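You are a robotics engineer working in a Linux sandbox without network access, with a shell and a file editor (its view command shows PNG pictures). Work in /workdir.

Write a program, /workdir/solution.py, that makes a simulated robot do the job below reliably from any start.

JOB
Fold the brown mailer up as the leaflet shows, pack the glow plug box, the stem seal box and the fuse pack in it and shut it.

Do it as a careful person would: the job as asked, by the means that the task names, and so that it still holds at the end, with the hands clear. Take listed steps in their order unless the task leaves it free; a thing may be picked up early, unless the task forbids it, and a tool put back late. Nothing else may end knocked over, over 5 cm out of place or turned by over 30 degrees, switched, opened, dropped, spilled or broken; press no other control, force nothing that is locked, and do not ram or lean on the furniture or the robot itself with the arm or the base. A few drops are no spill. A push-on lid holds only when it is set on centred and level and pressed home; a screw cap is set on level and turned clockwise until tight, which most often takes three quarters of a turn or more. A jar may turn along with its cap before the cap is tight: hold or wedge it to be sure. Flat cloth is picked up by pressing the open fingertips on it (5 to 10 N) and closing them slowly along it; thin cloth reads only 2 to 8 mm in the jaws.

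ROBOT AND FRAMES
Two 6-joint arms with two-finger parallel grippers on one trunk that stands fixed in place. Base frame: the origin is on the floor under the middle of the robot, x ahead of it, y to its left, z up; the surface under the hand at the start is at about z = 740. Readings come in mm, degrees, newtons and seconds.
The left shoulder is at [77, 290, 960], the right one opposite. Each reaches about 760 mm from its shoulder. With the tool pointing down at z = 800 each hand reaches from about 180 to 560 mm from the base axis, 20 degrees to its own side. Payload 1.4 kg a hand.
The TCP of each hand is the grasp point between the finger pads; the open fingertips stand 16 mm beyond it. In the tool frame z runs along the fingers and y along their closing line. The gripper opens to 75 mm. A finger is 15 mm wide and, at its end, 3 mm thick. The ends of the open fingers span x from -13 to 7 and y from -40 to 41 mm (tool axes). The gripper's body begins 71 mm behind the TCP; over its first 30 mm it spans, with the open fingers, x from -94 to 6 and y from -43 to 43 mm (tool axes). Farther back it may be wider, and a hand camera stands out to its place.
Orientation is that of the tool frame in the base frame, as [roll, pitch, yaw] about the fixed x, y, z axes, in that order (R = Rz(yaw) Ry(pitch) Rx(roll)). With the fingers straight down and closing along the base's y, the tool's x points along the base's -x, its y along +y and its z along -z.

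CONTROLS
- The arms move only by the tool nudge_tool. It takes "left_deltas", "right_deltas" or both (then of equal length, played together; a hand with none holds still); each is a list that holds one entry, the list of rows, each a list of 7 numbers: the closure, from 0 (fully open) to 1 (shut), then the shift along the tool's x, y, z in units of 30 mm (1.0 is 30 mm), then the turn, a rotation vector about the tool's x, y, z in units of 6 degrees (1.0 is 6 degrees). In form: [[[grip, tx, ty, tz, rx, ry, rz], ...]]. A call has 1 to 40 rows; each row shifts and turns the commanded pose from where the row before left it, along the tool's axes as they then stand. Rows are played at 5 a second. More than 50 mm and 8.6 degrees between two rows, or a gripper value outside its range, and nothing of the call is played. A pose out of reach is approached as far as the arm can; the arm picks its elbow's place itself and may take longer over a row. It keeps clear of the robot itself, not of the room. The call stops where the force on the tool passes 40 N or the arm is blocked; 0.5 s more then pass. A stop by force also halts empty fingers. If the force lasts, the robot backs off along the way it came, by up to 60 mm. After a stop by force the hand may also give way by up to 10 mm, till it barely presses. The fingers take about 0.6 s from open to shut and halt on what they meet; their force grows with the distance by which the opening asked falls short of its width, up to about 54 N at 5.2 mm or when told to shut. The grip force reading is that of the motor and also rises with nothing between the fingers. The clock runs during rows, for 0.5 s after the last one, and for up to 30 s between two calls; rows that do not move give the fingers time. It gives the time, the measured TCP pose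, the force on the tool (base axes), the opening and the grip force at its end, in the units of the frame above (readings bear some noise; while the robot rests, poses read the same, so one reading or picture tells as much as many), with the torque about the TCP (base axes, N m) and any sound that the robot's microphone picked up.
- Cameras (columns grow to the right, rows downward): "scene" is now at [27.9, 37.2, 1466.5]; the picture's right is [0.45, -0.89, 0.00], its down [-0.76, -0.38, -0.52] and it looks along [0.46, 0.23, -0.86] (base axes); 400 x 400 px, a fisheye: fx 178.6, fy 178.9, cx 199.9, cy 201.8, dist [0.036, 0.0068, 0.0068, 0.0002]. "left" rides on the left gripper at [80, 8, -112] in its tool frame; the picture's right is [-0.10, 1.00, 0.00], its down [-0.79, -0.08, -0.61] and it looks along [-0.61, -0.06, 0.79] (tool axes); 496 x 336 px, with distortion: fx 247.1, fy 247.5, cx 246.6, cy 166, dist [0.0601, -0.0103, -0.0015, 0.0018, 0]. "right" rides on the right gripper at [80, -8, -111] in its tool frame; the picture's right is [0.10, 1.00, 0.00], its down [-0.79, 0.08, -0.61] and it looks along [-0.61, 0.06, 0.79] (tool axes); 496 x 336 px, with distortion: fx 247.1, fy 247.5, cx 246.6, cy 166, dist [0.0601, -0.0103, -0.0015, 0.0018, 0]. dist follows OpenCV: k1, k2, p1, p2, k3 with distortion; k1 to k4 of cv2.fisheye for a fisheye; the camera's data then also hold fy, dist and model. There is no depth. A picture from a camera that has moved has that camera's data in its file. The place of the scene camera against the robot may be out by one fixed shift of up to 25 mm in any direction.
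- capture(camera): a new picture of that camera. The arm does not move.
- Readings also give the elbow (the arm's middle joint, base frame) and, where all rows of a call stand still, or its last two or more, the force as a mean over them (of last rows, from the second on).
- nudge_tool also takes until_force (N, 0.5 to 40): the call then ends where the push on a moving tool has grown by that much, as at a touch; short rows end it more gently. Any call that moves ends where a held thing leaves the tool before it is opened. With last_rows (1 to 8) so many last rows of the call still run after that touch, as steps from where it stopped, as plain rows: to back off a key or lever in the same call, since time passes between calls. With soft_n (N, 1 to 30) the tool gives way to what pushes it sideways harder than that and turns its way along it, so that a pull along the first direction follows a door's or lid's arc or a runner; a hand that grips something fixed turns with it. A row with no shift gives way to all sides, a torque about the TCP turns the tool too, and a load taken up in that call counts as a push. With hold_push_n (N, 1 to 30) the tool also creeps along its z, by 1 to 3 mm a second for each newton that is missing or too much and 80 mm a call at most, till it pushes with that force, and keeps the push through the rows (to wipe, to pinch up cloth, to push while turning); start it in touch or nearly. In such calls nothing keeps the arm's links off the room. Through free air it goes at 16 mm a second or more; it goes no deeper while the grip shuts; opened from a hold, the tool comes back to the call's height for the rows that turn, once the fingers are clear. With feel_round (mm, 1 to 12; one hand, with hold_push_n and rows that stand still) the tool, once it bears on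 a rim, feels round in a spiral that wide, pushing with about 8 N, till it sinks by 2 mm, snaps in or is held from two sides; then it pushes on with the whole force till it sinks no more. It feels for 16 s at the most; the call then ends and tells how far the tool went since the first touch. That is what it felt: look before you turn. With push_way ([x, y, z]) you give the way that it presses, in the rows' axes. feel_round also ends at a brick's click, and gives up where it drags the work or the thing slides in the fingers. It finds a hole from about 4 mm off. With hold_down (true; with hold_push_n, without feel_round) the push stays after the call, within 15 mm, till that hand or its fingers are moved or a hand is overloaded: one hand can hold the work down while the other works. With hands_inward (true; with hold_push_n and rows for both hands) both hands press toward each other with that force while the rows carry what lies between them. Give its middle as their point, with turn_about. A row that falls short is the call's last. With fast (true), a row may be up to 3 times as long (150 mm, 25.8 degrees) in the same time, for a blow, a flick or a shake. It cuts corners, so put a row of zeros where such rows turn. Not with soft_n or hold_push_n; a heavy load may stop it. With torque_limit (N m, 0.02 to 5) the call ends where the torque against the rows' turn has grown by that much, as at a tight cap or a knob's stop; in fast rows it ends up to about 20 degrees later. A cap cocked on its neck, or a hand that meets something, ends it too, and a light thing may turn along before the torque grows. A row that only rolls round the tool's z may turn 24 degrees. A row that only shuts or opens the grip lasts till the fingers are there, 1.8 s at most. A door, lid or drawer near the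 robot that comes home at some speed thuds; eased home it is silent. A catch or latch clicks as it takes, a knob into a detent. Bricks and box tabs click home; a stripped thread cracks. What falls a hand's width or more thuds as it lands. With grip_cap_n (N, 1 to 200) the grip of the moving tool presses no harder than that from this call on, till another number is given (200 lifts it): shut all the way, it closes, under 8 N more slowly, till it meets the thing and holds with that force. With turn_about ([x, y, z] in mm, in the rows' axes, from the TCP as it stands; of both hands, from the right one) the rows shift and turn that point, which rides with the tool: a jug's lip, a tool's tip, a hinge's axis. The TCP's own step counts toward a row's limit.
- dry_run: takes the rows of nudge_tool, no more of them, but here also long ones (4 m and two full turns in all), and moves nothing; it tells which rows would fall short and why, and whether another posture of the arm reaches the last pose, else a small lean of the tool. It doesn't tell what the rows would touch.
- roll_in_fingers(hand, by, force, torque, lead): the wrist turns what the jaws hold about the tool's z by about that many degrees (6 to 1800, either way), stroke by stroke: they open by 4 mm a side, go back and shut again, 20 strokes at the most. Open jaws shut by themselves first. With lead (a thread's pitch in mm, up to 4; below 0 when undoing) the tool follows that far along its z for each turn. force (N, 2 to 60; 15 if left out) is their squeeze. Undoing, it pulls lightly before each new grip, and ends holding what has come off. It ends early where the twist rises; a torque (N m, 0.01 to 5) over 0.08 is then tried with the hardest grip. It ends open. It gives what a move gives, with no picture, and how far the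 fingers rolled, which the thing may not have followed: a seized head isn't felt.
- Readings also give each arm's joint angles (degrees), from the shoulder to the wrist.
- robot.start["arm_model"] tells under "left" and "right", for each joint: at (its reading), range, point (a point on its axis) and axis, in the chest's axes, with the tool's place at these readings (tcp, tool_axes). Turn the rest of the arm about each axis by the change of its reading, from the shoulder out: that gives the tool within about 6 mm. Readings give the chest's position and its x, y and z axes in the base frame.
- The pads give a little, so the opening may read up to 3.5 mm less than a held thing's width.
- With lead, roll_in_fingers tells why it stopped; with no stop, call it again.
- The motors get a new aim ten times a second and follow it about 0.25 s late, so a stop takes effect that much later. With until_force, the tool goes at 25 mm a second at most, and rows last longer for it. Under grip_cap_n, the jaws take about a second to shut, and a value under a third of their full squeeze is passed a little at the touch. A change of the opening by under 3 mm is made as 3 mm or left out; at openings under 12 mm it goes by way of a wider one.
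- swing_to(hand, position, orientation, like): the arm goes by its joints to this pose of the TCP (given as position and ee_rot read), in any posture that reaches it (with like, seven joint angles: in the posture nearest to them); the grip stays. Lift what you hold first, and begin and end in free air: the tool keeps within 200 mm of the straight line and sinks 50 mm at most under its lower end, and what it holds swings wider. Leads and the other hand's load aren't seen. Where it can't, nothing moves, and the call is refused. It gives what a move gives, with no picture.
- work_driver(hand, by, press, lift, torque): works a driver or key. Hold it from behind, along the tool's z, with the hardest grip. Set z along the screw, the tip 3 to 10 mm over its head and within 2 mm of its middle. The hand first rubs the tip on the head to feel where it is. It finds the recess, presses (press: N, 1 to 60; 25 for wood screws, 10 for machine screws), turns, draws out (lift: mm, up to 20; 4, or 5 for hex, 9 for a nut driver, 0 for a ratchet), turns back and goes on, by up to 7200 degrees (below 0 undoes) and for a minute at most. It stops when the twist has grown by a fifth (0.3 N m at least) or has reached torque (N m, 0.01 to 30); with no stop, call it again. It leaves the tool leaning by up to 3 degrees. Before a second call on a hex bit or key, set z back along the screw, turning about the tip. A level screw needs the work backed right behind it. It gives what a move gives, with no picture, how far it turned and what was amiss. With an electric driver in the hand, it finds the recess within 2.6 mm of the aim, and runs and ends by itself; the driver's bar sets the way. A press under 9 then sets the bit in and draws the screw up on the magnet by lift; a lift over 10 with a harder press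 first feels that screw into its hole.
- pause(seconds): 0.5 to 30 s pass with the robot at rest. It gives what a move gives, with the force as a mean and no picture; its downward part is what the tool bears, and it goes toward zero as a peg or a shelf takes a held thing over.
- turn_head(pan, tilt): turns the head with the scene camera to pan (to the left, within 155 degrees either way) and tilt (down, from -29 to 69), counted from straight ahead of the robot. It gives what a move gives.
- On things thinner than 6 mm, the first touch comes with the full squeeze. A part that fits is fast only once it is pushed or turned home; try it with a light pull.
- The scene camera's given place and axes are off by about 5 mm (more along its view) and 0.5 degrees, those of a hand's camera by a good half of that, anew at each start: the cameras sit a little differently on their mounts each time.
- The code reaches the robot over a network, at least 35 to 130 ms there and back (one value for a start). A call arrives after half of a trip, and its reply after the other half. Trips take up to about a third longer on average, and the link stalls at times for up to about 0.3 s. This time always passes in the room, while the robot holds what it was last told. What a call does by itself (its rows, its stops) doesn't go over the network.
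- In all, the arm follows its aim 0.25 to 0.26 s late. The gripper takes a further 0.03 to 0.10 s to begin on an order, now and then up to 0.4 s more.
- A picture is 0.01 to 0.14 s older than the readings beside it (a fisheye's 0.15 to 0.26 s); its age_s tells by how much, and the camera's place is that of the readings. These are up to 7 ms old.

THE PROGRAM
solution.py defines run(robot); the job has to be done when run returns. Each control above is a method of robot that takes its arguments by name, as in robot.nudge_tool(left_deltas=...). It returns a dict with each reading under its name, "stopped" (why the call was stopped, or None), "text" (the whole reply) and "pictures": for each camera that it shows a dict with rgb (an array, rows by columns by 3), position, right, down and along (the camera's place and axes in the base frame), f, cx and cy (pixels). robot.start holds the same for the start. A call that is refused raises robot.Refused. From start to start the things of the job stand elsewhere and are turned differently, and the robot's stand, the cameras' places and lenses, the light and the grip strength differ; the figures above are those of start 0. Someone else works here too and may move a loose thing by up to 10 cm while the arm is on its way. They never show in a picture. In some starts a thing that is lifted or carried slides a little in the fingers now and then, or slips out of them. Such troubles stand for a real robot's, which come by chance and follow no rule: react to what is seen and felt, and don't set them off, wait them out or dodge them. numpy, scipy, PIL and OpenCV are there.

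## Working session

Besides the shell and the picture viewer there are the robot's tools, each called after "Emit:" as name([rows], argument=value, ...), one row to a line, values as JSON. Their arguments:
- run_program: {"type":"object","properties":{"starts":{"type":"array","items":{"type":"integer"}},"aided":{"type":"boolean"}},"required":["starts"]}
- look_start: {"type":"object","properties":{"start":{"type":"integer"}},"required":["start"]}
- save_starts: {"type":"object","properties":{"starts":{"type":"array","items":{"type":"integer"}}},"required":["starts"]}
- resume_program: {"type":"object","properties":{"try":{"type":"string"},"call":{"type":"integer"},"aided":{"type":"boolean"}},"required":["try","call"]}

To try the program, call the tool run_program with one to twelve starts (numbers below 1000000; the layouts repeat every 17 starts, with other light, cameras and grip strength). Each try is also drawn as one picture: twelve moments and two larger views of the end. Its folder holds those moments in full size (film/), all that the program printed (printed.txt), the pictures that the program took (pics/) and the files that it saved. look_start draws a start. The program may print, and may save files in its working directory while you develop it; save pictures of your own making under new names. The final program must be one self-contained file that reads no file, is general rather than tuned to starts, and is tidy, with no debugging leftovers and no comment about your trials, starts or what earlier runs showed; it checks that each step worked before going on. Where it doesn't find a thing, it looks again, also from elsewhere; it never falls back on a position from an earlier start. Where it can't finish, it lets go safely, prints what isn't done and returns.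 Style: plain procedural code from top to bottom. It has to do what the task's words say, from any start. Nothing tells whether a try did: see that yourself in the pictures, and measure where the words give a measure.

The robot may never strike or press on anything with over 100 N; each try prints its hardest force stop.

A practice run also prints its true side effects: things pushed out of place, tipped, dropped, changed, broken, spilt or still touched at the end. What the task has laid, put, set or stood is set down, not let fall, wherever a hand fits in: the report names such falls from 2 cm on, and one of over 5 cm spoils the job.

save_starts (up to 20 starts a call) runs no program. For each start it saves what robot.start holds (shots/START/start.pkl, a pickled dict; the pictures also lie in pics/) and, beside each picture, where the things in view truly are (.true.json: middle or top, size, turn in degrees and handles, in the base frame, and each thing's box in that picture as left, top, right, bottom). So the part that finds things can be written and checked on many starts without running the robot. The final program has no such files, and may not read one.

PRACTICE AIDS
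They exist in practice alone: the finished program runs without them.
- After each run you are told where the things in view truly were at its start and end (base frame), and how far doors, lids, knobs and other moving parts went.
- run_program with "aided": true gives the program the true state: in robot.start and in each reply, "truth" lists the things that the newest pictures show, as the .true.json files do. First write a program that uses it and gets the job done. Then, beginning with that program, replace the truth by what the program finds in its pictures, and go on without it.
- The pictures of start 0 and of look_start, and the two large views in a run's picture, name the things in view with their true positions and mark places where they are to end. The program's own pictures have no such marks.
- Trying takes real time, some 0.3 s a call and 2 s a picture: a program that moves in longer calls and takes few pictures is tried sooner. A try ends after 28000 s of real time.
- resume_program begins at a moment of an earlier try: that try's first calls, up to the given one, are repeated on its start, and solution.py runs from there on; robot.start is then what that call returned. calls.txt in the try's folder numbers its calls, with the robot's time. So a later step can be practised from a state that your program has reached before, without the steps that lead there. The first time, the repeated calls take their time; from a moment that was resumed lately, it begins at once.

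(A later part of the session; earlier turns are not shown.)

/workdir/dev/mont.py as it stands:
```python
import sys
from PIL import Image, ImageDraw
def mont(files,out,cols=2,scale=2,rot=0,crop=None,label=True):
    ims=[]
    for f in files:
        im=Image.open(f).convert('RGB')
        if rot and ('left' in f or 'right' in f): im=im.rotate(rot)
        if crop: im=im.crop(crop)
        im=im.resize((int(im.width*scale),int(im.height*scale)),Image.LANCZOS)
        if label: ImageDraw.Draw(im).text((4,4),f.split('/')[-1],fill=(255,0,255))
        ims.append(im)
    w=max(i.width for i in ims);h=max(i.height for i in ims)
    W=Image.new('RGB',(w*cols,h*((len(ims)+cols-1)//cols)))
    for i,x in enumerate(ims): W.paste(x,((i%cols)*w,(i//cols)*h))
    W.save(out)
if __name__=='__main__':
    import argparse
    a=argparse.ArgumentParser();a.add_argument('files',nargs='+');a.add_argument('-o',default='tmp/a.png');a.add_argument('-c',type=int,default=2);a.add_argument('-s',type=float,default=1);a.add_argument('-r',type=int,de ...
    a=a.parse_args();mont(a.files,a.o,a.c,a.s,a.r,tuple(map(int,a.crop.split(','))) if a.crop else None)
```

```bash
cd /workdir; cat > dev/lib1.py <<'EOF'
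import numpy as np, json, os, sys, pickle
from scipy.spatial.transform import Rotation as Rot
np.set_printoptions(precision=1,suppress=True,linewidth=200)
LOG=open('log.txt','w')
def log(*a):
    print(*a,file=LOG,flush=True)
def E(ax,a): return Rot.from_euler(ax,a,degrees=True).as_matrix()
DOWN=np.diag([-1.,1,-1])
HANDS=('left','right')
C={};G={};S={'n':0}
REC=[]
SHORT={'front wall':'F','back wall':'B','lid':'lid','tuck flap':'tuck'}
for s in ('left','right'):
    for k,v in {'front ear':'fe','back ear':'be','outer wall':'o','wall top':'t','inner wall':'i','lid wing':'w'}.items(): SHORT[s+' '+k]=s[0].upper()+v
def pose(h,r=None):
    r=r or S['r']
    return np.array(r[h+'_position'],float), Rot.from_euler('xyz',r[h+'_ee_rot'],degrees=True).as_matrix()
def init(robot):
    S['robot']=robot;S['r']=robot.start
    if 'left_position' not in robot.start: S['r']=robot.pause(seconds=0.5)
    for h in HANDS:
        C[h]=pose(h);G[h]=float(np.clip(1-S['r'][h+'_opening']/75,0,1))
        if G[h]>0.9: G[h]=1.
    setbox()
def truth(name,r=None):
    return next((t for t in (r or S['r']).get('truth',[]) if t['name']==name),None)
def setbox(r=None):
    m=truth('brown mailer',r)
    if m: S['box']=(np.array([*m['centre'][:2],740.]),E('z',m['yaw']))
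def parts(r=None):
    r=r or S['r'];m=truth('brown mailer',r)
    s=' '.join(f"{SHORT[t['name'][13:]]}={t['now']:.0f}" for t in sorted(r.get('truth',[]),key=lambda t:t['name']) if 'now' in t and abs(t['now'])>1)
    return (f"box {m['centre']} {m['yaw']} tilt {m['tilt']} " if m else '')+s
def B(x,y,z): return S['box'][0]+S['box'][1]@np.array([x,y,z],float)
def toB(p): return S['box'][1].T@(p-S['box'][0])
def tool(yaw=0,pitch=0,roll=0):
    "orientation in the box frame: yaw 0 = slanted side toward +Y; pitch>0 points the fingers toward that side; roll>0 points them to the left of it"
    return S['box'][1]@E('z',90+yaw)@E('y',-pitch)@E('x',roll)@DOWN
TIP=np.array([0,0,16.])
def W(p,R,g=None,pt=TIP): return (B(*p)-R@np.array(pt,float),R,g)
def tipB(h):
    p,R=pose(h);return toB(p+R@TIP)
def move(step=30,ang=7,wait=0,tag='',**k):
    paths={h:k.pop(h) for h in HANDS if h in k}
    paths={h:(v if isinstance(v,list) else [v]) for h,v in paths.items()}
    m=max(len(v) for v in paths.values())
    seq={h:[(*C[h],G[h])] for h in paths}
    for i in range(m):
        tg={h:v[min(i,len(v)-1)] for h,v in paths.items()}
        n=1
        for h,(p,R,g) in tg.items():
            p0,R0,_=seq[h][-1]
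            n=max(n,int(np.ceil(np.linalg.norm(p-p0)/step-1e-6)),int(np.ceil(np.degrees(Rot.from_matrix(R0.T@R).magnitude())/ang-1e-6)))
        for h,(p,R,g) in tg.items():
            p0,R0,g0=seq[h][-1];rv=Rot.from_matrix(R0.T@R).as_rotvec()
            for j in range(1,n+1):
                Rj=R0@Rot.from_rotvec(rv*j/n).as_matrix()
                t=(p0+R0@TIP)*(1-j/n)+(p+R@TIP)*j/n
                seq[h].append((t-Rj@TIP,Rj,g0 if g is None else g))
    for h in paths: seq[h]+=[seq[h][-1]]*wait
    N=len(seq[h])-1
    for a in range(0,N,40):
        b=min(N,a+40);rows={}
        for h,s in seq.items():
            rows[h+'_deltas']=[[[float(s[i+1][2]),*map(float,s[i][1].T@(s[i+1][0]-s[i][0])/30),*map(float,np.degrees(Rot.from_matrix(s[i][1].T@s[i+1][1]).as_rotvec())/6)] for i in range(a,b)]]
        r=S['r']=S['robot'].nudge_tool(**rows,**k);S['n']+=1
        extra=[l for l in r['text'].split('\n') if not l.startswith(('t:','left_','right_','chest','head','left joints','right joints'))]
        bad=r['stopped'] or 'short' in r['text']
        for h in paths:
            C[h]=seq[h][b][:2];G[h]=seq[h][b][2]
            if bad or 'hold_push_n' in k or 'soft_n' in k: C[h]=pose(h)
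        if bad: break
    s=f"[{S['n']}] {r['t']} {tag} "
    for h in paths:
        s+=f"{h[0]} tip{tipB(h)} err{S['box'][1].T@(pose(h)[0]-seq[h][b][0])} F{S['box'][1].T@r[h+'_contact_force']} o{r[h+'_opening']} "
    log(s,'|',parts(),*extra)
    return r
def rel(h,d,g=None): return (C[h][0]+S['box'][1]@np.array(d,float),C[h][1],g)
def snap(cam):
    c=S['robot'].capture(camera=cam);S['n']+=1
    REC.append(dict(cam=cam,n=S['n'],pic=c['pictures'][cam],truth=c.get('truth'),r={k:v for k,v in S['r'].items() if k not in('pictures','truth')}))
    pickle.dump(REC,open('rec.pkl','wb'))
    log(f"[{S['n']}] snap",cam,parts(c))
    return c
def head(pan,tilt):
    S['r']=S['robot'].turn_head(pan=pan,tilt=tilt);S['n']+=1
def pause(t):
    S['r']=S['robot'].pause(seconds=t);S['n']+=1
    log(f"[{S['n']}] pause",*[f"{h[0]} tip{tipB(h)} F{S['box'][1].T@S['r'][h+'_contact_force']}" for h in HANDS],parts())
EOF
cat > dev/mk.sh <<'EOF'
#!/bin/bash
cat dev/lib1.py - > solution.py
EOF
chmod +x dev/mk.sh; dev/mk.sh <<'EOF'
def run(robot):
    init(robot)
    head(0,60)
    Rr=tool(60,10);Rl=tool(0,40)
    move(right=W((60,10,60),Rr,1),left=W((-50,-155,60),Rl,1),wait=2)
    snap('scene')
    move(right=W((60,10,15),Rr,1),left=W((-50,-155,15),Rl,1),wait=2)
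    move(right=rel('right',(0,0,-40)),until_force=6,step=3)
    pause(1)
    for i in range(3): move(right=rel('right',(0,0,-3)),wait=1)
    move(left=rel('left',(0,0,-40)),until_force=5,step=3)
    pause(1)
    move(left=rel('left',(0,0,0)),wait=1)
    snap('left')
    for i in range(10): move(left=rel('left',(0,3,0)))
    snap('left')
    for i in range(12):
        a=np.radians(4+8*i*0.5)
        move(left=rel('left',(0,4*np.sin(a),4*np.cos(a))))
    snap('left')
    move(left=rel('left',(0,-30,0)),wait=2)
    pause(2)
    pause(5)
EOF
```

```text
(no output)
```

Emit:
run_program(starts=[0], aided=true)

```text
start 0: the program ran to its end; ended at 46 s after 40 calls; force stops 0; side effects: parts mailer is still touched; picture: runs/007_start0/film.png
truly, at the start (base frame, mm): brown mailer middle [425.0, 25.0, 741.0], turned -102.0 degrees; glow plug box middle [462.0, 378.0, 748.0], turned -87.0 degrees; brown mailer inside top [428.0, 24.0, 743.0], turned -102.0 degrees; stem seal box middle [365.0, -343.0, 748.0], turned 170.0 degrees; fuse pack middle [514.0, -360.0, 748.0], turned 35.0 degrees; brown mailer right inner wall middle [380.0, -190.0, 741.0], turned to 0.0 degrees (shut 90.0, open 0.0); brown mailer right wall top middle [388.0, -151.0, 741.0], turned to 0.0 degrees (shut 90.0, open 0.0); brown mailer left front ear middle [356.0, 170.0, 741.0], turned to -0.0 degrees (shut 90.0, open 0.0); brown mailer front wall middle [329.0, 45.0, 741.0], turned to 0.0 degrees (shut 90.0, open 0.0); brown mailer right outer wall middle [396.0, -112.0, 741.0], turned to 0.0 degrees (shut 90.0, open 0.0); brown mailer right front ear middle [304.0, -80.0, 741.0], turned to -0.0 degrees (shut 90.0, open 0.0); brown mailer left outer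 wall middle [453.0, 162.0, 741.0], turned to 0.0 degrees (shut 90.0, open 0.0); brown mailer right back ear middle [493.0, -120.0, 741.0], turned to 0.0 degrees (shut 90.0, open 0.0); brown mailer left wall top middle [461.0, 201.0, 741.0], turned to 0.0 degrees (shut 90.0, open 0.0); brown mailer left inner wall middle [469.0, 239.0, 741.0], turned to 0.0 degrees (shut 90.0, open 0.0); brown mailer left back ear middle [545.0, 130.0, 741.0], turned to 0.0 degrees (shut 90.0, open 0.0)
truly, at the end (base frame, mm): brown mailer middle [425.0, 25.0, 741.0], turned -102.0 degrees; glow plug box middle [462.0, 378.0, 748.0], turned -87.0 degrees; brown mailer inside top [428.0, 24.0, 743.0], turned -102.0 degrees; fuse pack middle [514.0, -360.0, 748.0], turned 35.0 degrees; brown mailer right outer wall middle [396.0, -112.0, 741.0], turned to 0.0 degrees (shut 90.0, open 0.0); brown mailer right back ear middle [493.0, -120.0, 741.0], turned to 0.0 degrees (shut 90.0, open 0.0); brown mailer back wall middle [521.0, 5.0, 741.0], turned to 0.0 degrees (shut 90.0, open 0.0); brown mailer right wall top middle [388.0, -151.0, 741.0], turned to -0.0 degrees (shut 90.0, open 0.0); brown mailer right front ear middle [304.0, -80.0, 741.0], turned to 0.0 degrees (shut 90.0, open 0.0); brown mailer front wall middle [329.0, 45.0, 741.0], turned to 0.0 degrees (shut 90.0, open 0.0); brown mailer left front ear middle [356.0, 170.0, 742.0], turned to -0.0 degrees (shut 90.0, open 0.0); brown mailer right inner wall middle [380.0, -190.0, 741.0], turned to -0.0 degrees (shut 90.0, open 0.0); brown mailer right lid wing middle [591.0, -132.0, 741.0], turned to 0.0 degrees (shut 90.0, open 0.0); brown mailer lid middle [615.0, -15.0, 741.0], turned to -0.0 degrees (shut 90.0, open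 0.0); brown mailer left outer wall middle [453.0, 162.0, 741.0], turned to -0.0 degrees (shut 90.0, open 0.0); brown mailer left back ear middle [545.0, 130.0, 741.0], turned to -0.0 degrees (shut 90.0, open 0.0)
truly, parts that move: brown mailer right inner wall turns from 90 (shut) to 0 (open) degrees: 0 at the start, 0 to 0 on the way, -0 at the end; brown mailer right wall top turns from 90 (shut) to 0 (open) degrees: 0 at the start, 0 to 0 on the way, -0 at the end; brown mailer left front ear turns from 90 (shut) to 0 (open) degrees: -0 at the start, -0 to -0 on the way, -0 at the end; brown mailer front wall turns from 90 (shut) to 0 (open) degrees: 0 at the start, 0 to 0 on the way, 0 at the end; brown mailer right outer wall turns from 90 (shut) to 0 (open) degrees: 0 at the start, 0 to 0 on the way, 0 at the end; brown mailer right front ear turns from 90 (shut) to 0 (open) degrees: -0 at the start, -0 to -0 on the way, 0 at the end; brown mailer left outer wall turns from 90 (shut) to 0 (open) degrees: 0 at the start, 0 to 0 on the way, -0 at the end; brown mailer right back ear turns from 90 (shut) to 0 (open) degrees: 0 at the start, 0 to 0 on the way, 0 at the end
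```

```bash
cd /workdir; cat $(ls -d runs/*/ | tail -1)log.txt | sed 's/\.0\b//g; s/  */ /g'
```

```text
[2] 3.6 l tip[ -53.7 -156.7 73.4] err[-3.6 -0.5 14.3] F[-0.6 1.1 0.6] o0 r tip[63.2 7.3 61. ] err[ 3. -2.7 1. ] F[ 3.4 -3.4 0.2] o0 | box [425, 25, 741] -102 tilt 0 left hand out of reach, approached as far as the arm can: row 8 (row 8: the arm would meet the robot's body; short by 16 mm and 5 degrees)
[3] snap scene box [425, 25, 741] -102 tilt 0 
[4] 4.5 l tip[ -52.3 -154.6 72.9] err[-2.3 1.5 58.7] F[-0.8 0.5 2.7] o0 r tip[60.5 10.1 40.3] err[ 0.3 0.1 25.3] F[0.3 0.3 0.3] o0 | box [425, 25, 741] -102 tilt 0 left hand out of reach, approached as far as the arm can: row 1 (row 1: the arm would meet the robot's body; short by 28 mm and 3 degrees)
[5] 8.3 r tip[59.1 11.3 4.3] err[-1.3 1.2 4. ] F[ 0.6 -0.4 2.5] o0 | box [425, 25, 741] -102 tilt 0 stopped in row 14 (right hand): the force on the tool changed by as much as was asked; the commanded pose now lies on the row's line, as far along as the tool got
[6] pause l tip[ -52.5 -154.6 72.7] F[ 0.8 -0.5 0.3] r tip[59.2 11.3 4.5] F[-3.5 1.6 3.2] box [425, 25, 741] -102 tilt 0 
[7] 10.9 r tip[59.3 11.2 3.8] err[ 0.2 -0.1 2.5] F[-2.9 1.5 7. ] o0 | box [425, 25, 741] -102 tilt 0 
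[8] 11.9 r tip[59.5 11.3 3. ] err[ 0.4 -0. 4.7] F[ 2. -2.6 9.6] o0 | box [425, 25, 741] -102 tilt 0 
[9] 12.9 r tip[60. 11.2 2.6] err[ 0.8 -0.1 7.3] F[ 0.2 -0.5 12.1] o0 | box [425, 25, 741] -102 tilt 0 
[10] 16.3 l tip[ -52.7 -155. 72.4] err[-0.3 -0.4 39.5] F[ 0. -0.2 1.2] o0 | box [425, 25, 741] -102 tilt 0 
[11] pause l tip[ -52.7 -155. 72.3] F[-1.3 -0.3 0.7] r tip[59.9 11.1 2.6] F[ 1.1 -2.4 14.2] box [425, 25, 741] -102 tilt 0 
[12] 18.9 l tip[ -52.7 -155.1 72.3] err[-0.4 -0.5 39.4] F[ 0.6 -0.3 1.1] o0 | box [425, 25, 741] -102 tilt 0 
[13] snap left box [425, 25, 741] -102 tilt 0 
[14] 19.8 l tip[ -54.2 -154.7 70. ] err[-1.7 -3. 37.2] F[-1.8 -2.8 0. ] o0 | box [425, 25, 741] -102 tilt 0 
[15] 20.6 l tip[ -54.9 -151. 69.9] err[-2.4 -2.3 37.1] F[-0.6 -2.7 0.5] o0 | box [425, 25, 741] -102 tilt 0 
[16] 21.4 l tip[ -55.2 -147.5 70.4] err[-2.8 -1.8 37.6] F[-0.9 -2.5 0. ] o0 | box [425, 25, 741] -102 tilt 0 
[17] 22.2 l tip[ -55.2 -144.8 70.9] err[-2.7 -2.1 38.1] F[-1. -3.6 1.2] o0 | box [425, 25, 741] -102 tilt 0 
[18] 23 l tip[ -55.2 -142. 70.2] err[-2.7 -2.4 37.4] F[-1.7 -2.7 0.7] o0 | box [425, 25, 741] -102 tilt 0 
[19] 23.8 l tip[ -55.5 -138.6 70.3] err[-3. -2. 37.5] F[-1.4 -3.1 1.2] o0 | box [425, 25, 741] -102 tilt 0 
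[20] 24.7 l tip[ -55.3 -135.3 71.1] err[-2.8 -1.7 38.2] F[-2. -2.4 1.3] o0 | box [425, 25, 741] -102 tilt 0 
[21] 25.5 l tip[ -55.4 -132.5 70.6] err[-2.9 -1.8 37.8] F[ 0.1 -2.2 1. ] o0 | box [425, 25, 741] -102 tilt 0 
[22] 26.3 l tip[ -55.8 -129.5 70.6] err[-3.3 -1.8 37.8] F[-0.8 -2.9 0.8] o0 | box [425, 25, 741] -102 tilt 0 
[23] 27.1 l tip[ -54.8 -126.3 71.3] err[-2.3 -1.7 38.5] F[-1.1 -1.6 -0.4] o0 | box [425, 25, 741] -102 tilt 0 
[24] snap left box [425, 25, 741] -102 tilt 0 
[25] 28.1 l tip[ -52.7 -123.1 74.6] err[-0.3 1.1 37.7] F[ 0.2 -0.1 -2. ] o0 | box [425, 25, 741] -102 tilt 0 
[26] 28.9 l tip[ -52.6 -122.5 79.2] err[-0.2 1.1 38.2] F[ 0.1 -0.4 -2.8] o0 | box [425, 25, 741] -102 tilt 0 
[27] 29.7 l tip[ -52.2 -121. 83.2] err[ 0.1 1.8 38.3] F[-0.5 -0.2 -2. ] o0 | box [425, 25, 741] -102 tilt 0 
[28] 30.5 l tip[ -52.3 -119.6 87.3] err[ 0.1 2.1 38.6] F[ 0.1 -0.4 -2.5] o0 | box [425, 25, 741] -102 tilt 0 
[29] 31.3 l tip[ -52.8 -118.6 90.6] err[-0.4 1.8 38.1] F[ 1.3 -0.3 -2.4] o0 | box [425, 25, 741] -102 tilt 0 
[30] 32.1 l tip[ -52.9 -116.7 93.9] err[-0.6 2. 37.8] F[ 0.4 -0.6 -2.7] o0 | box [425, 25, 741] -102 tilt 0 
[31] 32.9 l tip[ -52.9 -115.4 97.5] err[-0.5 1.4 37.8] F[ 0.1 -0.1 -2.2] o0 | box [425, 25, 741] -102 tilt 0 
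[32] 33.7 l tip[ -53.1 -113.2 100.8] err[-0.7 1.5 37.8] F[ 1. -0.1 -3.1] o0 | box [425, 25, 741] -102 tilt 0 
[33] 34.5 l tip[ -52.6 -110.5 104.4] err[-0.3 1.9 38.1] F[ 1.1 -1.1 -1.4] o0 | box [425, 25, 741] -102 tilt 0 
[34] 35.2 l tip[ -53.1 -107.9 107.3] err[-0.7 1.9 38. ] F[ 0.5 -1.6 -2.2] o0 | box [425, 25, 741] -102 tilt 0 
[35] 36 l tip[ -53. -104.9 110.8] err[-0.6 2.1 38.6] F[ 0.4 -0.9 -1. ] o0 | box [425, 25, 741] -102 tilt 0 
[36] 36.9 l tip[ -53.1 -102. 114.1] err[-0.7 2. 39.2] F[ 0.2 -2.1 -0.4] o0 | box [425, 25, 741] -102 tilt 0 
[37] snap left box [425, 25, 741] -102 tilt 0 
[38] 38.1 l tip[ -50.7 -131.9 114.1] err[ 1.4 2.3 39.3] F[ 0.9 2. -0.5] o0 | box [425, 25, 741] -102 tilt 0 
[39] pause l tip[ -50.8 -132. 114.1] F[ 1.5 2.3 -0.1] r tip[59.9 11.1 2.6] F[ 0.7 -1.1 13.7] box [425, 25, 741] -102 tilt 0 
[40] pause l tip[ -50.9 -132.3 114. ] F[ 1. 1.9 -0.2] r tip[59.9 11.1 2.6] F[ 1.5 -1. 12.7] box [425, 25, 741] -102 tilt 0 
```

```bash
cd /workdir; cat > dev/last.sh <<'EOF'
#!/bin/bash
d=$(ls -d runs/*/ | sort -V | tail -1)
cat ${d}log.txt | sed -E 's/\.0\b//g; s/\. / /g; s/\.\]/]/g; s/  */ /g; s/\[ /[/g; s/the force on the tool changed by as much as was asked; the commanded pose now lies on the row.s line, as far along as the tool got/TOUCH/; s/tilt 0 //'
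tail -5 ${d}printed.txt
EOF
chmod +x dev/last.sh; sed -i "s/'short' in r\['text'\]/'short by' in r['text']/" dev/lib1.py; dev/mk.sh <<'EOF'
def dry(h,p,R):
    p0,R0=C[h]
    row=[1,*map(float,R0.T@(p-p0)/30),*map(float,np.degrees(Rot.from_matrix(R0.T@R).as_rotvec())/6)]
    t=S['robot'].dry_run(**{h+'_deltas':[[row]]})['text']
    return t
def run(robot):
    init(robot)
    head(0,60)
    Rr=tool(60,10);Rl=tool(0,15)
    move(right=W((60,10,60),Rr,1),left=W((-50,-155,60),Rl,1),wait=2)
    snap('scene')
    for yaw,pitch,roll in [(0,15,0),(0,30,0),(0,45,0),(0,60,0),(-90,0,30),(-90,0,45),(-90,30,30),(-45,45,0)]:
        R=E('z',yaw)@E('y',-pitch)@E('x',roll)@DOWN
        for z in (742,812):
            log(yaw,pitch,roll,z,[(x,'B' if 'body' in t else 'x' if 'short' in t else '.') for x in range(200,381,20) for t in [dry('left',np.array([x,60,z])-R@TIP,R)]])
    move(right=W((60,10,15),Rr,1),left=W((-50,-150,15),Rl,1),wait=2)
    move(right=W((60,10,-7),Rr,1),left=W((-50,-150,-1),Rl,1),wait=2,step=5)
    snap('left')
    for i in range(6): move(left=rel('left',(0,4,0)))
    snap('left')
    for i in range(10):
        a=np.radians(3+6*i)
        move(left=rel('left',(0,7*np.sin(a),7*np.cos(a))))
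    snap('left')
    move(left=rel('left',(0,-30,0)),wait=2)
    pause(2)
    pause(5)
EOF
```

```text
(no output)
```

Emit:
run_program(starts=[0], aided=true)

```text
start 0: the program ran to its end; ended at 43 s after 187 calls; force stops 0; side effects: none; picture: runs/008_start0/film.png
truly, at the start (base frame, mm): brown mailer middle [425.0, 25.0, 741.0], turned -102.0 degrees; glow plug box middle [462.0, 378.0, 748.0], turned -87.0 degrees; brown mailer inside top [428.0, 24.0, 743.0], turned -102.0 degrees; stem seal box middle [365.0, -343.0, 748.0], turned 170.0 degrees; fuse pack middle [514.0, -360.0, 748.0], turned 35.0 degrees; brown mailer right inner wall middle [380.0, -190.0, 741.0], turned to 0.0 degrees (shut 90.0, open 0.0); brown mailer right wall top middle [388.0, -151.0, 741.0], turned to 0.0 degrees (shut 90.0, open 0.0); brown mailer left front ear middle [356.0, 170.0, 741.0], turned to -0.0 degrees (shut 90.0, open 0.0); brown mailer front wall middle [329.0, 45.0, 741.0], turned to 0.0 degrees (shut 90.0, open 0.0); brown mailer right outer wall middle [396.0, -112.0, 741.0], turned to 0.0 degrees (shut 90.0, open 0.0); brown mailer right front ear middle [304.0, -80.0, 741.0], turned to -0.0 degrees (shut 90.0, open 0.0); brown mailer left outer wall middle [453.0, 162.0, 741.0], turned to 0.0 degrees (shut 90.0, open 0.0); brown mailer right back ear middle [493.0, -120.0, 741.0], turned to 0.0 degrees (shut 90.0, open 0.0); brown mailer left wall top middle [461.0, 201.0, 741.0], turned to 0.0 degrees (shut 90.0, open 0.0); brown mailer left inner wall middle [469.0, 239.0, 741.0], turned to 0.0 degrees (shut 90.0, open 0.0); brown mailer left back ear middle [545.0, 130.0, 741.0], turned to 0.0 degrees (shut 90.0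, open 0.0)
truly, at the end (base frame, mm): brown mailer middle [425.0, 25.0, 741.0], turned -102.0 degrees; glow plug box middle [462.0, 378.0, 748.0], turned -87.0 degrees; brown mailer inside top [428.0, 24.0, 743.0], turned -102.0 degrees; fuse pack middle [514.0, -360.0, 748.0], turned 35.0 degrees; brown mailer right outer wall middle [396.0, -112.0, 741.0], turned to 0.0 degrees (shut 90.0, open 0.0); brown mailer front wall middle [329.0, 45.0, 741.0], turned to 0.0 degrees (shut 90.0, open 0.0); brown mailer right back ear middle [493.0, -120.0, 741.0], turned to 0.0 degrees (shut 90.0, open 0.0); brown mailer back wall middle [521.0, 5.0, 741.0], turned to -0.0 degrees (shut 90.0, open 0.0); brown mailer right wall top middle [388.0, -151.0, 741.0], turned to 0.0 degrees (shut 90.0, open 0.0); brown mailer left front ear middle [356.0, 170.0, 741.0], turned to -0.0 degrees (shut 90.0, open 0.0); brown mailer right front ear middle [304.0, -80.0, 741.0], turned to -0.0 degrees (shut 90.0, open 0.0); brown mailer right inner wall middle [380.0, -190.0, 741.0], turned to 0.0 degrees (shut 90.0, open 0.0); brown mailer left outer wall middle [453.0, 162.0, 741.0], turned to 0.0 degrees (shut 90.0, open 0.0); brown mailer right lid wing middle [591.0, -132.0, 741.0], turned to 0.0 degrees (shut 90.0, open 0.0); brown mailer lid middle [615.0, -15.0, 741.0], turned to -0.0 degrees (shut 90.0, open 0.0); brown mailer left wall top middle [461.0, 201.0, 741.0], turned to 0.0 degrees (shut 90.0, open 0.0)
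truly, parts that move: brown mailer right inner wall turns from 90 (shut) to 0 (open) degrees: 0 at the start, 0 to 0 on the way, 0 at the end; brown mailer right wall top turns from 90 (shut) to 0 (open) degrees: 0 at the start, 0 to 0 on the way, 0 at the end; brown mailer left front ear turns from 90 (shut) to 0 (open) degrees: -0 at the start, -0 to -0 on the way, -0 at the end; brown mailer front wall turns from 90 (shut) to 0 (open) degrees: 0 at the start, 0 to 0 on the way, 0 at the end; brown mailer right outer wall turns from 90 (shut) to 0 (open) degrees: 0 at the start, 0 to 0 on the way, 0 at the end; brown mailer right front ear turns from 90 (shut) to 0 (open) degrees: -0 at the start, -0 to -0 on the way, -0 at the end; brown mailer left outer wall turns from 90 (shut) to 0 (open) degrees: 0 at the start, 0 to 0 on the way, 0 at the end; brown mailer right back ear turns from 90 (shut) to 0 (open) degrees: 0 at the start, 0 to 0 on the way, 0 at the end
```

```bash
cd /workdir; dev/last.sh | sed -E "s/\(([0-9]+), '(.)'\),? ?/\2/g; s/box \[425, 25, 741\] -102//"
```

```text
[2] 4 l tip[-49.9 -157.2 60.4] err[0 -2.1 0.4] F[-1.7 -0.8 0.2] o0 r tip[61.7 9.3 61.5] err[1.5 -0.6 1.5] F[3.2 -3.1 0.5] o0 |  
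[3] snap scene  
0 15 0 742 [BBBBBB..xx]
0 15 0 812 [.......xxx]
0 30 0 742 [BBBBBBB...]
0 30 0 812 [..........]
0 45 0 742 [BBBBBBBBB.]
0 45 0 812 [BBBBBBBB..]
0 60 0 742 [BBBBBBBBBB]
0 60 0 812 [BBBBBBBBB.]
-90 0 30 742 [BBB.......]
-90 0 30 812 [B.........]
-90 0 45 742 [BBBBBB....]
-90 0 45 812 [BBBB......]
-90 30 30 742 [BBBBB.....]
-90 30 30 812 [BB........]
-45 45 0 742 [BBBBBBB...]
-45 45 0 812 [BBBBB.....]
[4] 19.9 l tip[-49.1 -150.9 17.5] err[0.9 -0.9 2.5] F[0.6 0.9 2.4] o0 r tip[59.9 9.7 17.3] err[-0.2 -0.3 2.3] F[-0.2 -0.4 2.2] o0 |  
[5] 20.7 l tip[-49.1 -151.2 17.4] err[0.9 -1.2 18.4] F[-0.4 -0.1 2.1] o0 r tip[59.7 10 13.6] err[-0.3 -0 20.6] F[0.9 0.6 0.8] o0 |  left hand out of reach, approached as far as the arm can: row 1 (row 1: the arm would meet the robot's body; short by 3 mm and 0 degrees)
[6] snap left  
[7] 21.6 l tip[-49.4 -148.2 16.5] err[-0.3 -1 -0.9] F[-1.2 -3 1.1] o0 |  
[8] 22.4 l tip[-48.2 -142.1 17.2] err[0.8 1.1 -0.3] F[-0.7 -2.3 0.7] o0 |  
[9] 23.2 l tip[-48.2 -136.7 17.7] err[0.8 2.4 0.2] F[-0.6 -2.5 1.7] o0 |  
[10] 24 l tip[-48.2 -132.6 17.2] err[0.8 2.5 -0.3] F[-1.3 -2.3 0.9] o0 |  
[11] 24.8 l tip[-48.4 -128.4 16.7] err[0.6 2.6 -0.8] F[-0.5 -4.2 1.7] o0 |  
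[12] 25.6 l tip[-49 -124 17.4] err[0.1 3 -0.1] F[-0 -2.9 0.4] o0 |  
[13] snap left  
[14] 26.5 l tip[-49 -124.4 21.9] err[0.1 2.3 -2.6] F[0.6 0.2 -1.3] o0 |  
[15] 27.3 l tip[-49.9 -123.6 28.6] err[-0.8 2.1 -2.8] F[-0.2 -0.2 -1.9] o0 |  
[16] 28.1 l tip[-49.6 -121.9 35.5] err[-0.5 1.9 -2.7] F[0.5 -0.6 -2.1] o0 |  
[17] 28.9 l tip[-49.2 -119.2 41.7] err[-0 2.1 -3 ] F[0.3 -0.4 -2.3] o0 |  
[18] 29.6 l tip[-50 -115.8 48.3] err[-0.9 2.3 -2.6] F[0.6 0.5 -2.4] o0 |  
[19] 30.4 l tip[-49.7 -111.9 53.9] err[-0.5 2.4 -2.9] F[0.5 -0.1 -1.8] o0 |  
[20] 31.2 l tip[-49.4 -106.9 59.6] err[-0.3 2.9 -2.6] F[-0.4 -0.3 -2 ] o0 |  
[21] 32 l tip[-49.6 -101.9 65.1] err[-0.4 3 -2.1] F[-0.4 -0.3 -0.7] o0 |  
[22] 32.9 l tip[-49.2 -96.6 71.1] err[-0.1 2.8 -0.5] F[-0.7 -3 0.2] o0 |  
[23] 33.6 l tip[-48.8 -90.5 76.3] err[0.3 3.1 0.9] F[-1.1 -2.8 0 ] o0 |  
[24] snap left  
[25] 35 l tip[-52 -124.5 74.2] err[-2.8 -0.6 -1.1] F[1.8 2.9 -0.7] o0 |  
[26] pause l tip[-51.9 -124.8 74.1] F[1.4 2.2 -0.4] r tip[60.5 9.8 12.6] F[1.3 -1 1 ]  
[27] pause l tip[-51.8 -125 74.1] F[0.8 2 -0.2] r tip[60.5 9.7 12.3] F[0.4 -0.8 0.9]  
```

```bash
cd /workdir
dev/mk.sh <<'EOF'
def run(robot):
    init(robot)
    head(0,60)
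    Rr=tool(90,20);Rl=tool(-90,10,25)
    move(right=W((60,10,60),Rr,1),left=W((-60,-150,60),Rl,1),wait=2)
    snap('scene')
    move(right=W((60,10,15),Rr,1),left=W((-60,-150,15),Rl,1),wait=2)
    move(right=W((60,10,-9),Rr,1),left=W((-60,-150,-3),Rl,1),wait=2,step=5)
    snap('left')
    for i in range(6): move(left=rel('left',(0,4,0)))
    snap('left')
    for i in range(10):
        a=np.radians(3+6*i)
        move(left=rel('left',(0,7*np.sin(a),7*np.cos(a))))
    snap('left')
    move(left=rel('left',(0,-30,0)),wait=2)
    pause(2)
    pause(5)
EOF
```

```text
(no output)
```

Emit:
run_program(starts=[0], aided=true)

```text
start 0: the program ran to its end; ended at 32 s after 27 calls; force stops 1, the hardest at 45 N; side effects: parts mailer is still touched; picture: runs/009_start0/film.png
truly, at the start (base frame, mm): brown mailer middle [425.0, 25.0, 741.0], turned -102.0 degrees; glow plug box middle [462.0, 378.0, 748.0], turned -87.0 degrees; brown mailer inside top [428.0, 24.0, 743.0], turned -102.0 degrees; stem seal box middle [365.0, -343.0, 748.0], turned 170.0 degrees; fuse pack middle [514.0, -360.0, 748.0], turned 35.0 degrees; brown mailer right inner wall middle [380.0, -190.0, 741.0], turned to 0.0 degrees (shut 90.0, open 0.0); brown mailer right wall top middle [388.0, -151.0, 741.0], turned to 0.0 degrees (shut 90.0, open 0.0); brown mailer left front ear middle [356.0, 170.0, 741.0], turned to -0.0 degrees (shut 90.0, open 0.0); brown mailer front wall middle [329.0, 45.0, 741.0], turned to 0.0 degrees (shut 90.0, open 0.0); brown mailer right outer wall middle [396.0, -112.0, 741.0], turned to 0.0 degrees (shut 90.0, open 0.0); brown mailer right front ear middle [304.0, -80.0, 741.0], turned to -0.0 degrees (shut 90.0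, open 0.0); brown mailer left outer wall middle [453.0, 162.0, 741.0], turned to 0.0 degrees (shut 90.0, open 0.0); brown mailer right back ear middle [493.0, -120.0, 741.0], turned to 0.0 degrees (shut 90.0, open 0.0); brown mailer left wall top middle [461.0, 201.0, 741.0], turned to 0.0 degrees (shut 90.0, open 0.0); brown mailer left inner wall middle [469.0, 239.0, 741.0], turned to 0.0 degrees (shut 90.0, open 0.0); brown mailer left back ear middle [545.0, 130.0, 741.0], turned to 0.0 degrees (shut 90.0, open 0.0)
truly, at the end (base frame, mm): brown mailer middle [425.0, 25.0, 741.0], turned -102.0 degrees; glow plug box middle [462.0, 378.0, 748.0], turned -87.0 degrees; brown mailer inside top [428.0, 24.0, 743.0], turned -102.0 degrees; brown mailer right outer wall middle [396.0, -112.0, 741.0], turned to 0.0 degrees (shut 90.0, open 0.0); brown mailer left front ear middle [356.0, 170.0, 742.0], turned to -0.0 degrees (shut 90.0, open 0.0); brown mailer right back ear middle [493.0, -120.0, 741.0], turned to 0.0 degrees (shut 90.0, open 0.0); brown mailer front wall middle [329.0, 45.0, 741.0], turned to 0.0 degrees (shut 90.0, open 0.0); brown mailer right wall top middle [388.0, -151.0, 741.0], turned to -0.0 degrees (shut 90.0, open 0.0); brown mailer back wall middle [521.0, 5.0, 741.0], turned to 0.0 degrees (shut 90.0, open 0.0); brown mailer right front ear middle [304.0, -80.0, 741.0], turned to 0.0 degrees (shut 90.0, open 0.0); brown mailer right inner wall middle [380.0, -190.0, 741.0], turned to -0.0 degrees (shut 90.0, open 0.0); brown mailer left outer wall middle [453.0, 162.0, 741.0], turned to -0.0 degrees (shut 90.0, open 0.0); brown mailer right lid wing middle [591.0, -132.0, 741.0], turned to 0.0 degrees (shut 90.0, open 0.0); brown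 mailer lid middle [615.0, -15.0, 741.0], turned to -0.0 degrees (shut 90.0, open 0.0); brown mailer left inner wall middle [469.0, 239.0, 741.0], turned to 0.0 degrees (shut 90.0, open 0.0); brown mailer left back ear middle [545.0, 130.0, 741.0], turned to -0.0 degrees (shut 90.0, open 0.0)
truly, parts that move: brown mailer right inner wall turns from 90 (shut) to 0 (open) degrees: 0 at the start, 0 to 0 on the way, -0 at the end; brown mailer right wall top turns from 90 (shut) to 0 (open) degrees: 0 at the start, 0 to 0 on the way, -0 at the end; brown mailer left front ear turns from 90 (shut) to 0 (open) degrees: -0 at the start, -0 to -0 on the way, -0 at the end; brown mailer front wall turns from 90 (shut) to 0 (open) degrees: 0 at the start, 0 to 0 on the way, 0 at the end; brown mailer right outer wall turns from 90 (shut) to 0 (open) degrees: 0 at the start, 0 to 0 on the way, 0 at the end; brown mailer right front ear turns from 90 (shut) to 0 (open) degrees: -0 at the start, -0 to -0 on the way, 0 at the end; brown mailer left outer wall turns from 90 (shut) to 0 (open) degrees: 0 at the start, 0 to 0 on the way, -0 at the end; brown mailer right back ear turns from 90 (shut) to 0 (open) degrees: 0 at the start, 0 to 0 on the way, 0 at the end
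```

```bash
cd /workdir; dev/last.sh | sed -E "s/box \[425, 25, 741\] -102//"; d=$(ls -d runs/*/ | sort -V | tail -1); python3 dev/mont.py $(ls $d/pics/*left.png | tail -3) -c 3 -s 1.3
```

```text
[2] 5.4 l tip[-62.6 -150.7 60.4] err[-2.4 -0.7 0.4] F[-0.5 -0 0.9] o0 r tip[61.5 10.4 61 ] err[1.4 0.3 1.1] F[-1.1 1.3 0.8] o0 |  
[3] snap scene  
[4] 6.9 l tip[-62.1 -150.8 15.5] err[-1.9 -0.8 0.5] F[0.1 -0.8 2.5] o0 r tip[61 10.5 17.1] err[0.9 0.4 2.2] F[-0.1 0.1 1.9] o0 |  
[5] 8.9 l tip[-63 -151.6 -2.5] err[-2.7 -1.6 0.6] F[-0.9 -3.9 11.1] o0 r tip[62.6 9.6 1.9] err[2.4 -0.4 11 ] F[4.1 -3.1 24.2] o0 |  
[6] snap left  
[7] 9.8 l tip[-63.8 -150.9 -2.8] err[-3.5 -4.8 0.3] F[0.2 -15.1 22.9] o0 |  
[8] 10.6 l tip[-64.3 -150.7 -3 ] err[-3.9 -8.4 0.2] F[2.7 -19.5 29.8] o0 |  
[9] 11.5 l tip[-64.5 -148.1 -1.8] err[-4 -9.8 1.4] F[-0.6 0.3 4.1] o0 |  stops so far: 1, the hardest at 45 N stopped in row 1 (left hand): the force on the tool passed its limit at 45 N (the readings are from after the stop); the commanded pose is now the measured one
[10] 12.3 l tip[-65 -147.6 -2.1] err[-0.4 -3.5 -0.3] F[0.4 -9.8 15.6] o0.1 |  stops so far: 1, the hardest at 45 N
[11] 13.1 l tip[-65.8 -147.1 -2.3] err[-1.2 -6.7 -0.4] F[3.7 -16.2 27.8] o0.1 |  stops so far: 1, the hardest at 45 N
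[12] 13.9 l tip[-66.1 -146.8 -2.6] err[-1.4 -10.3 -0.6] F[2.8 -19.4 32.6] o0.3 |  stops so far: 1, the hardest at 45 N
[13] snap left  
[14] 14.8 l tip[-65.8 -143.1 0.7] err[-1.3 -6.9 -4.3] F[0.6 -0.9 -2.5] o0 |  stops so far: 1, the hardest at 45 N
[15] 15.6 l tip[-62.6 -136.5 9.2] err[1.7 -1.8 -2.9] F[0.5 -0.3 -3.2] o0 |  stops so far: 1, the hardest at 45 N
[16] 16.4 l tip[-62.3 -134.3 16.1] err[2 -1.3 -2.8] F[0.4 0.4 -2.1] o0 |  stops so far: 1, the hardest at 45 N
[17] 17.2 l tip[-63.3 -131.6 22.5] err[1.1 -1.2 -2.9] F[-0.3 -1.4 -1.9] o0 |  stops so far: 1, the hardest at 45 N
[18] 18 l tip[-63.3 -127.7 28.6] err[1.1 -0.5 -3 ] F[-0.2 -0.1 -2.3] o0 |  stops so far: 1, the hardest at 45 N
[19] 18.8 l tip[-64 -124.7 34.6] err[0.4 -1.4 -2.9] F[-0.1 -0.9 -2.2] o0 |  stops so far: 1, the hardest at 45 N
[20] 19.6 l tip[-64.2 -119.9 40.2] err[0.2 -1 -2.7] F[1.1 0.1 -2.4] o0 |  stops so far: 1, the hardest at 45 N
[21] 20.4 l tip[-64.8 -114.3 45.8] err[-0.3 -0.4 -2.1] F[0.1 -0.1 -2.4] o0 |  stops so far: 1, the hardest at 45 N
[22] 21.2 l tip[-65.4 -110.2 50.1] err[-0.9 -1.6 -2.2] F[0.3 0.8 -1.8] o0 |  stops so far: 1, the hardest at 45 N
[23] 22 l tip[-65.1 -103.7 54.6] err[-0.6 -1.1 -1.5] F[-0.3 -0.7 -0.1] o0 |  stops so far: 1, the hardest at 45 N
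[24] snap left  
[25] 23.3 l tip[-64.8 -135.8 53.8] err[-0.4 -2.9 -2.2] F[1.3 2.9 -0.8] o0 |  stops so far: 1, the hardest at 45 N
[26] pause l tip[-64.8 -135.8 53.8] F[0.8 2 -0.6] r tip[61.8 9.9 5 ] F[0.5 -0.6 7.1]  
[27] pause l tip[-64.7 -135.8 53.9] F[0 1.3 -0.5] r tip[61.8 9.9 5 ] F[0.3 -1 7.2]  
```

View /workdir/tmp/a.png

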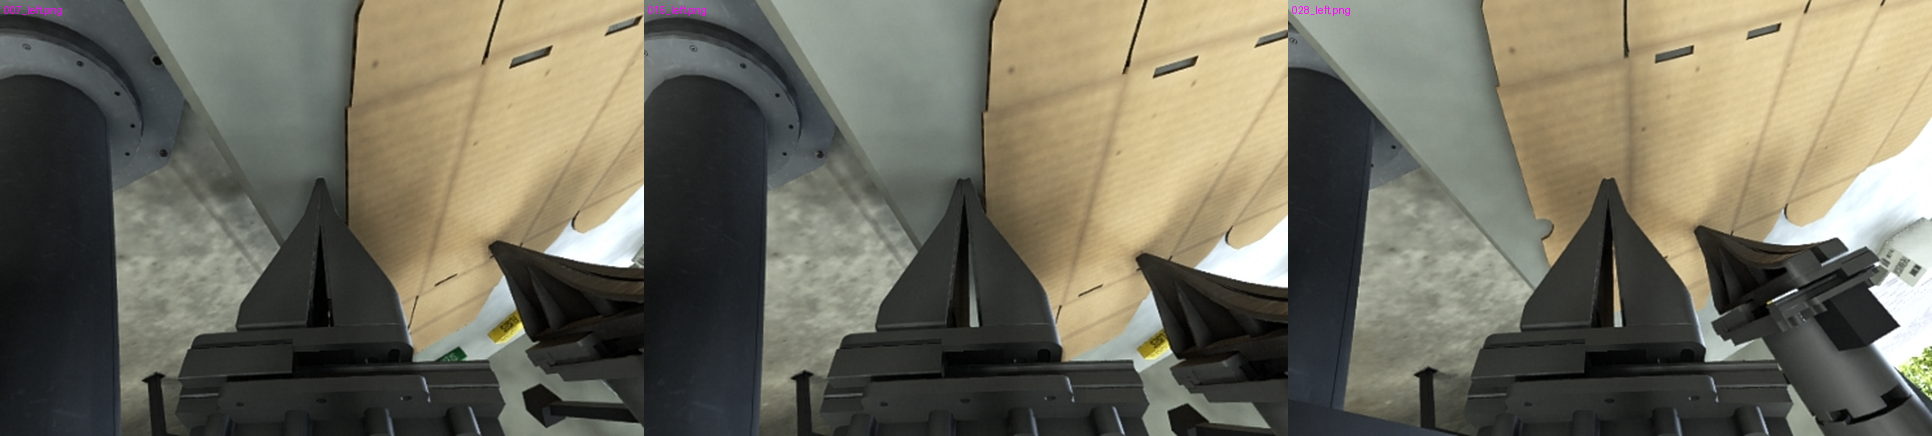

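```bash
cd /workdir; dev/mk.sh <<'EOF'
def run(robot):
    init(robot)
    head(0,60)
    Rr=tool(90,20);Rl=tool(-90,5,8);pt=(0,-37.5,16)
    move(right=W((70,10,60),Rr,1),left=W((-70,-143,40),Rl,0,pt),wait=2)
    snap('scene')
    move(right=W((70,10,15),Rr,1),left=W((-70,-143,10),Rl,0,pt),wait=2)
    move(right=W((70,10,-5),Rr,1),wait=2,step=5)
    move(left=rel('left',(0,0,-25)),until_force=4,step=2)
    snap('left')
    for i in range(6): move(left=rel('left',(0,3,0.15)))
    snap('left')
    for i in range(10):
        a=np.radians(3+6*i)
        move(left=rel('left',(0,7.6*np.sin(a),7.6*np.cos(a))))
    snap('left')
    move(left=rel('left',(0,-30,0)),wait=2)
    pause(2)
    pause(5)
EOF
```

```text
(no output)
```

Emit:
run_program(starts=[0], aided=true)

```text
start 0: the program ran to its end; ended at 33 s after 28 calls; force stops 0; side effects: parts mailer is still touched; picture: runs/010_start0/film.png
truly, at the start (base frame, mm): brown mailer middle [425.0, 25.0, 741.0], turned -102.0 degrees; glow plug box middle [462.0, 378.0, 748.0], turned -87.0 degrees; brown mailer inside top [428.0, 24.0, 743.0], turned -102.0 degrees; stem seal box middle [365.0, -343.0, 748.0], turned 170.0 degrees; fuse pack middle [514.0, -360.0, 748.0], turned 35.0 degrees; brown mailer right inner wall middle [380.0, -190.0, 741.0], turned to 0.0 degrees (shut 90.0, open 0.0); brown mailer right wall top middle [388.0, -151.0, 741.0], turned to 0.0 degrees (shut 90.0, open 0.0); brown mailer left front ear middle [356.0, 170.0, 741.0], turned to -0.0 degrees (shut 90.0, open 0.0); brown mailer front wall middle [329.0, 45.0, 741.0], turned to 0.0 degrees (shut 90.0, open 0.0); brown mailer right outer wall middle [396.0, -112.0, 741.0], turned to 0.0 degrees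 (shut 90.0, open 0.0); brown mailer right front ear middle [304.0, -80.0, 741.0], turned to -0.0 degrees (shut 90.0, open 0.0); brown mailer left outer wall middle [453.0, 162.0, 741.0], turned to 0.0 degrees (shut 90.0, open 0.0); brown mailer right back ear middle [493.0, -120.0, 741.0], turned to 0.0 degrees (shut 90.0, open 0.0); brown mailer left wall top middle [461.0, 201.0, 741.0], turned to 0.0 degrees (shut 90.0, open 0.0); brown mailer left inner wall middle [469.0, 239.0, 741.0], turned to 0.0 degrees (shut 90.0, open 0.0); brown mailer left back ear middle [545.0, 130.0, 741.0], turned to 0.0 degrees (shut 90.0, open 0.0)
truly, at the end (base frame, mm): brown mailer middle [432.0, 25.0, 741.0], turned -105.0 degrees; glow plug box middle [462.0, 378.0, 748.0], turned -87.0 degrees; brown mailer inside top [436.0, 24.0, 743.0], turned -105.0 degrees; brown mailer right outer wall middle [396.0, -110.0, 741.0], turned to 0.0 degrees (shut 90.0, open 0.0); brown mailer right wall top middle [385.0, -149.0, 741.0], turned to 0.0 degrees (shut 90.0, open 0.0); brown mailer right back ear middle [492.0, -124.0, 742.0], turned to 0.0 degrees (shut 90.0, open 0.0); brown mailer left front ear middle [372.0, 173.0, 742.0], turned to 0.0 degrees (shut 90.0, open 0.0); brown mailer front wall middle [338.0, 50.0, 742.0], turned to 0.0 degrees (shut 90.0, open 0.0); brown mailer right front ear middle [306.0, -73.0, 742.0], turned to 0.0 degrees (shut 90.0, open 0.0); brown mailer back wall middle [527.0, -1.0, 741.0], turned to -0.0 degrees (shut 90.0, open 0.0); brown mailer right inner wall middle [375.0, -187.0, 741.0], turned to -0.0 degrees (shut 90.0, open 0.0); brown mailer left outer wall middle [469.0, 160.0, 741.0], turned to -0.0 degrees (shut 90.0, open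 0.0); brown mailer right lid wing middle [589.0, -141.0, 742.0], turned to 0.0 degrees (shut 90.0, open 0.0); brown mailer left inner wall middle [490.0, 236.0, 742.0], turned to -0.0 degrees (shut 90.0, open 0.0); brown mailer lid middle [620.0, -26.0, 741.0], turned to 0.0 degrees (shut 90.0, open 0.0); brown mailer left back ear middle [559.0, 123.0, 742.0], turned to 0.0 degrees (shut 90.0, open 0.0)
truly, parts that move: brown mailer right inner wall turns from 90 (shut) to 0 (open) degrees: 0 at the start, 0 to 0 on the way, -0 at the end; brown mailer right wall top turns from 90 (shut) to 0 (open) degrees: 0 at the start, 0 to 0 on the way, 0 at the end; brown mailer left front ear turns from 90 (shut) to 0 (open) degrees: -0 at the start, -0 to -0 on the way, 0 at the end; brown mailer front wall turns from 90 (shut) to 0 (open) degrees: 0 at the start, 0 to 0 on the way, 0 at the end; brown mailer right outer wall turns from 90 (shut) to 0 (open) degrees: 0 at the start, 0 to 0 on the way, 0 at the end; brown mailer right front ear turns from 90 (shut) to 0 (open) degrees: -0 at the start, -0 to -0 on the way, 0 at the end; brown mailer left outer wall turns from 90 (shut) to 0 (open) degrees: 0 at the start, 0 to 0 on the way, -0 at the end; brown mailer right back ear turns from 90 (shut) to 0 (open) degrees: 0 at the start, 0 to 0 on the way, 0 at the end
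```

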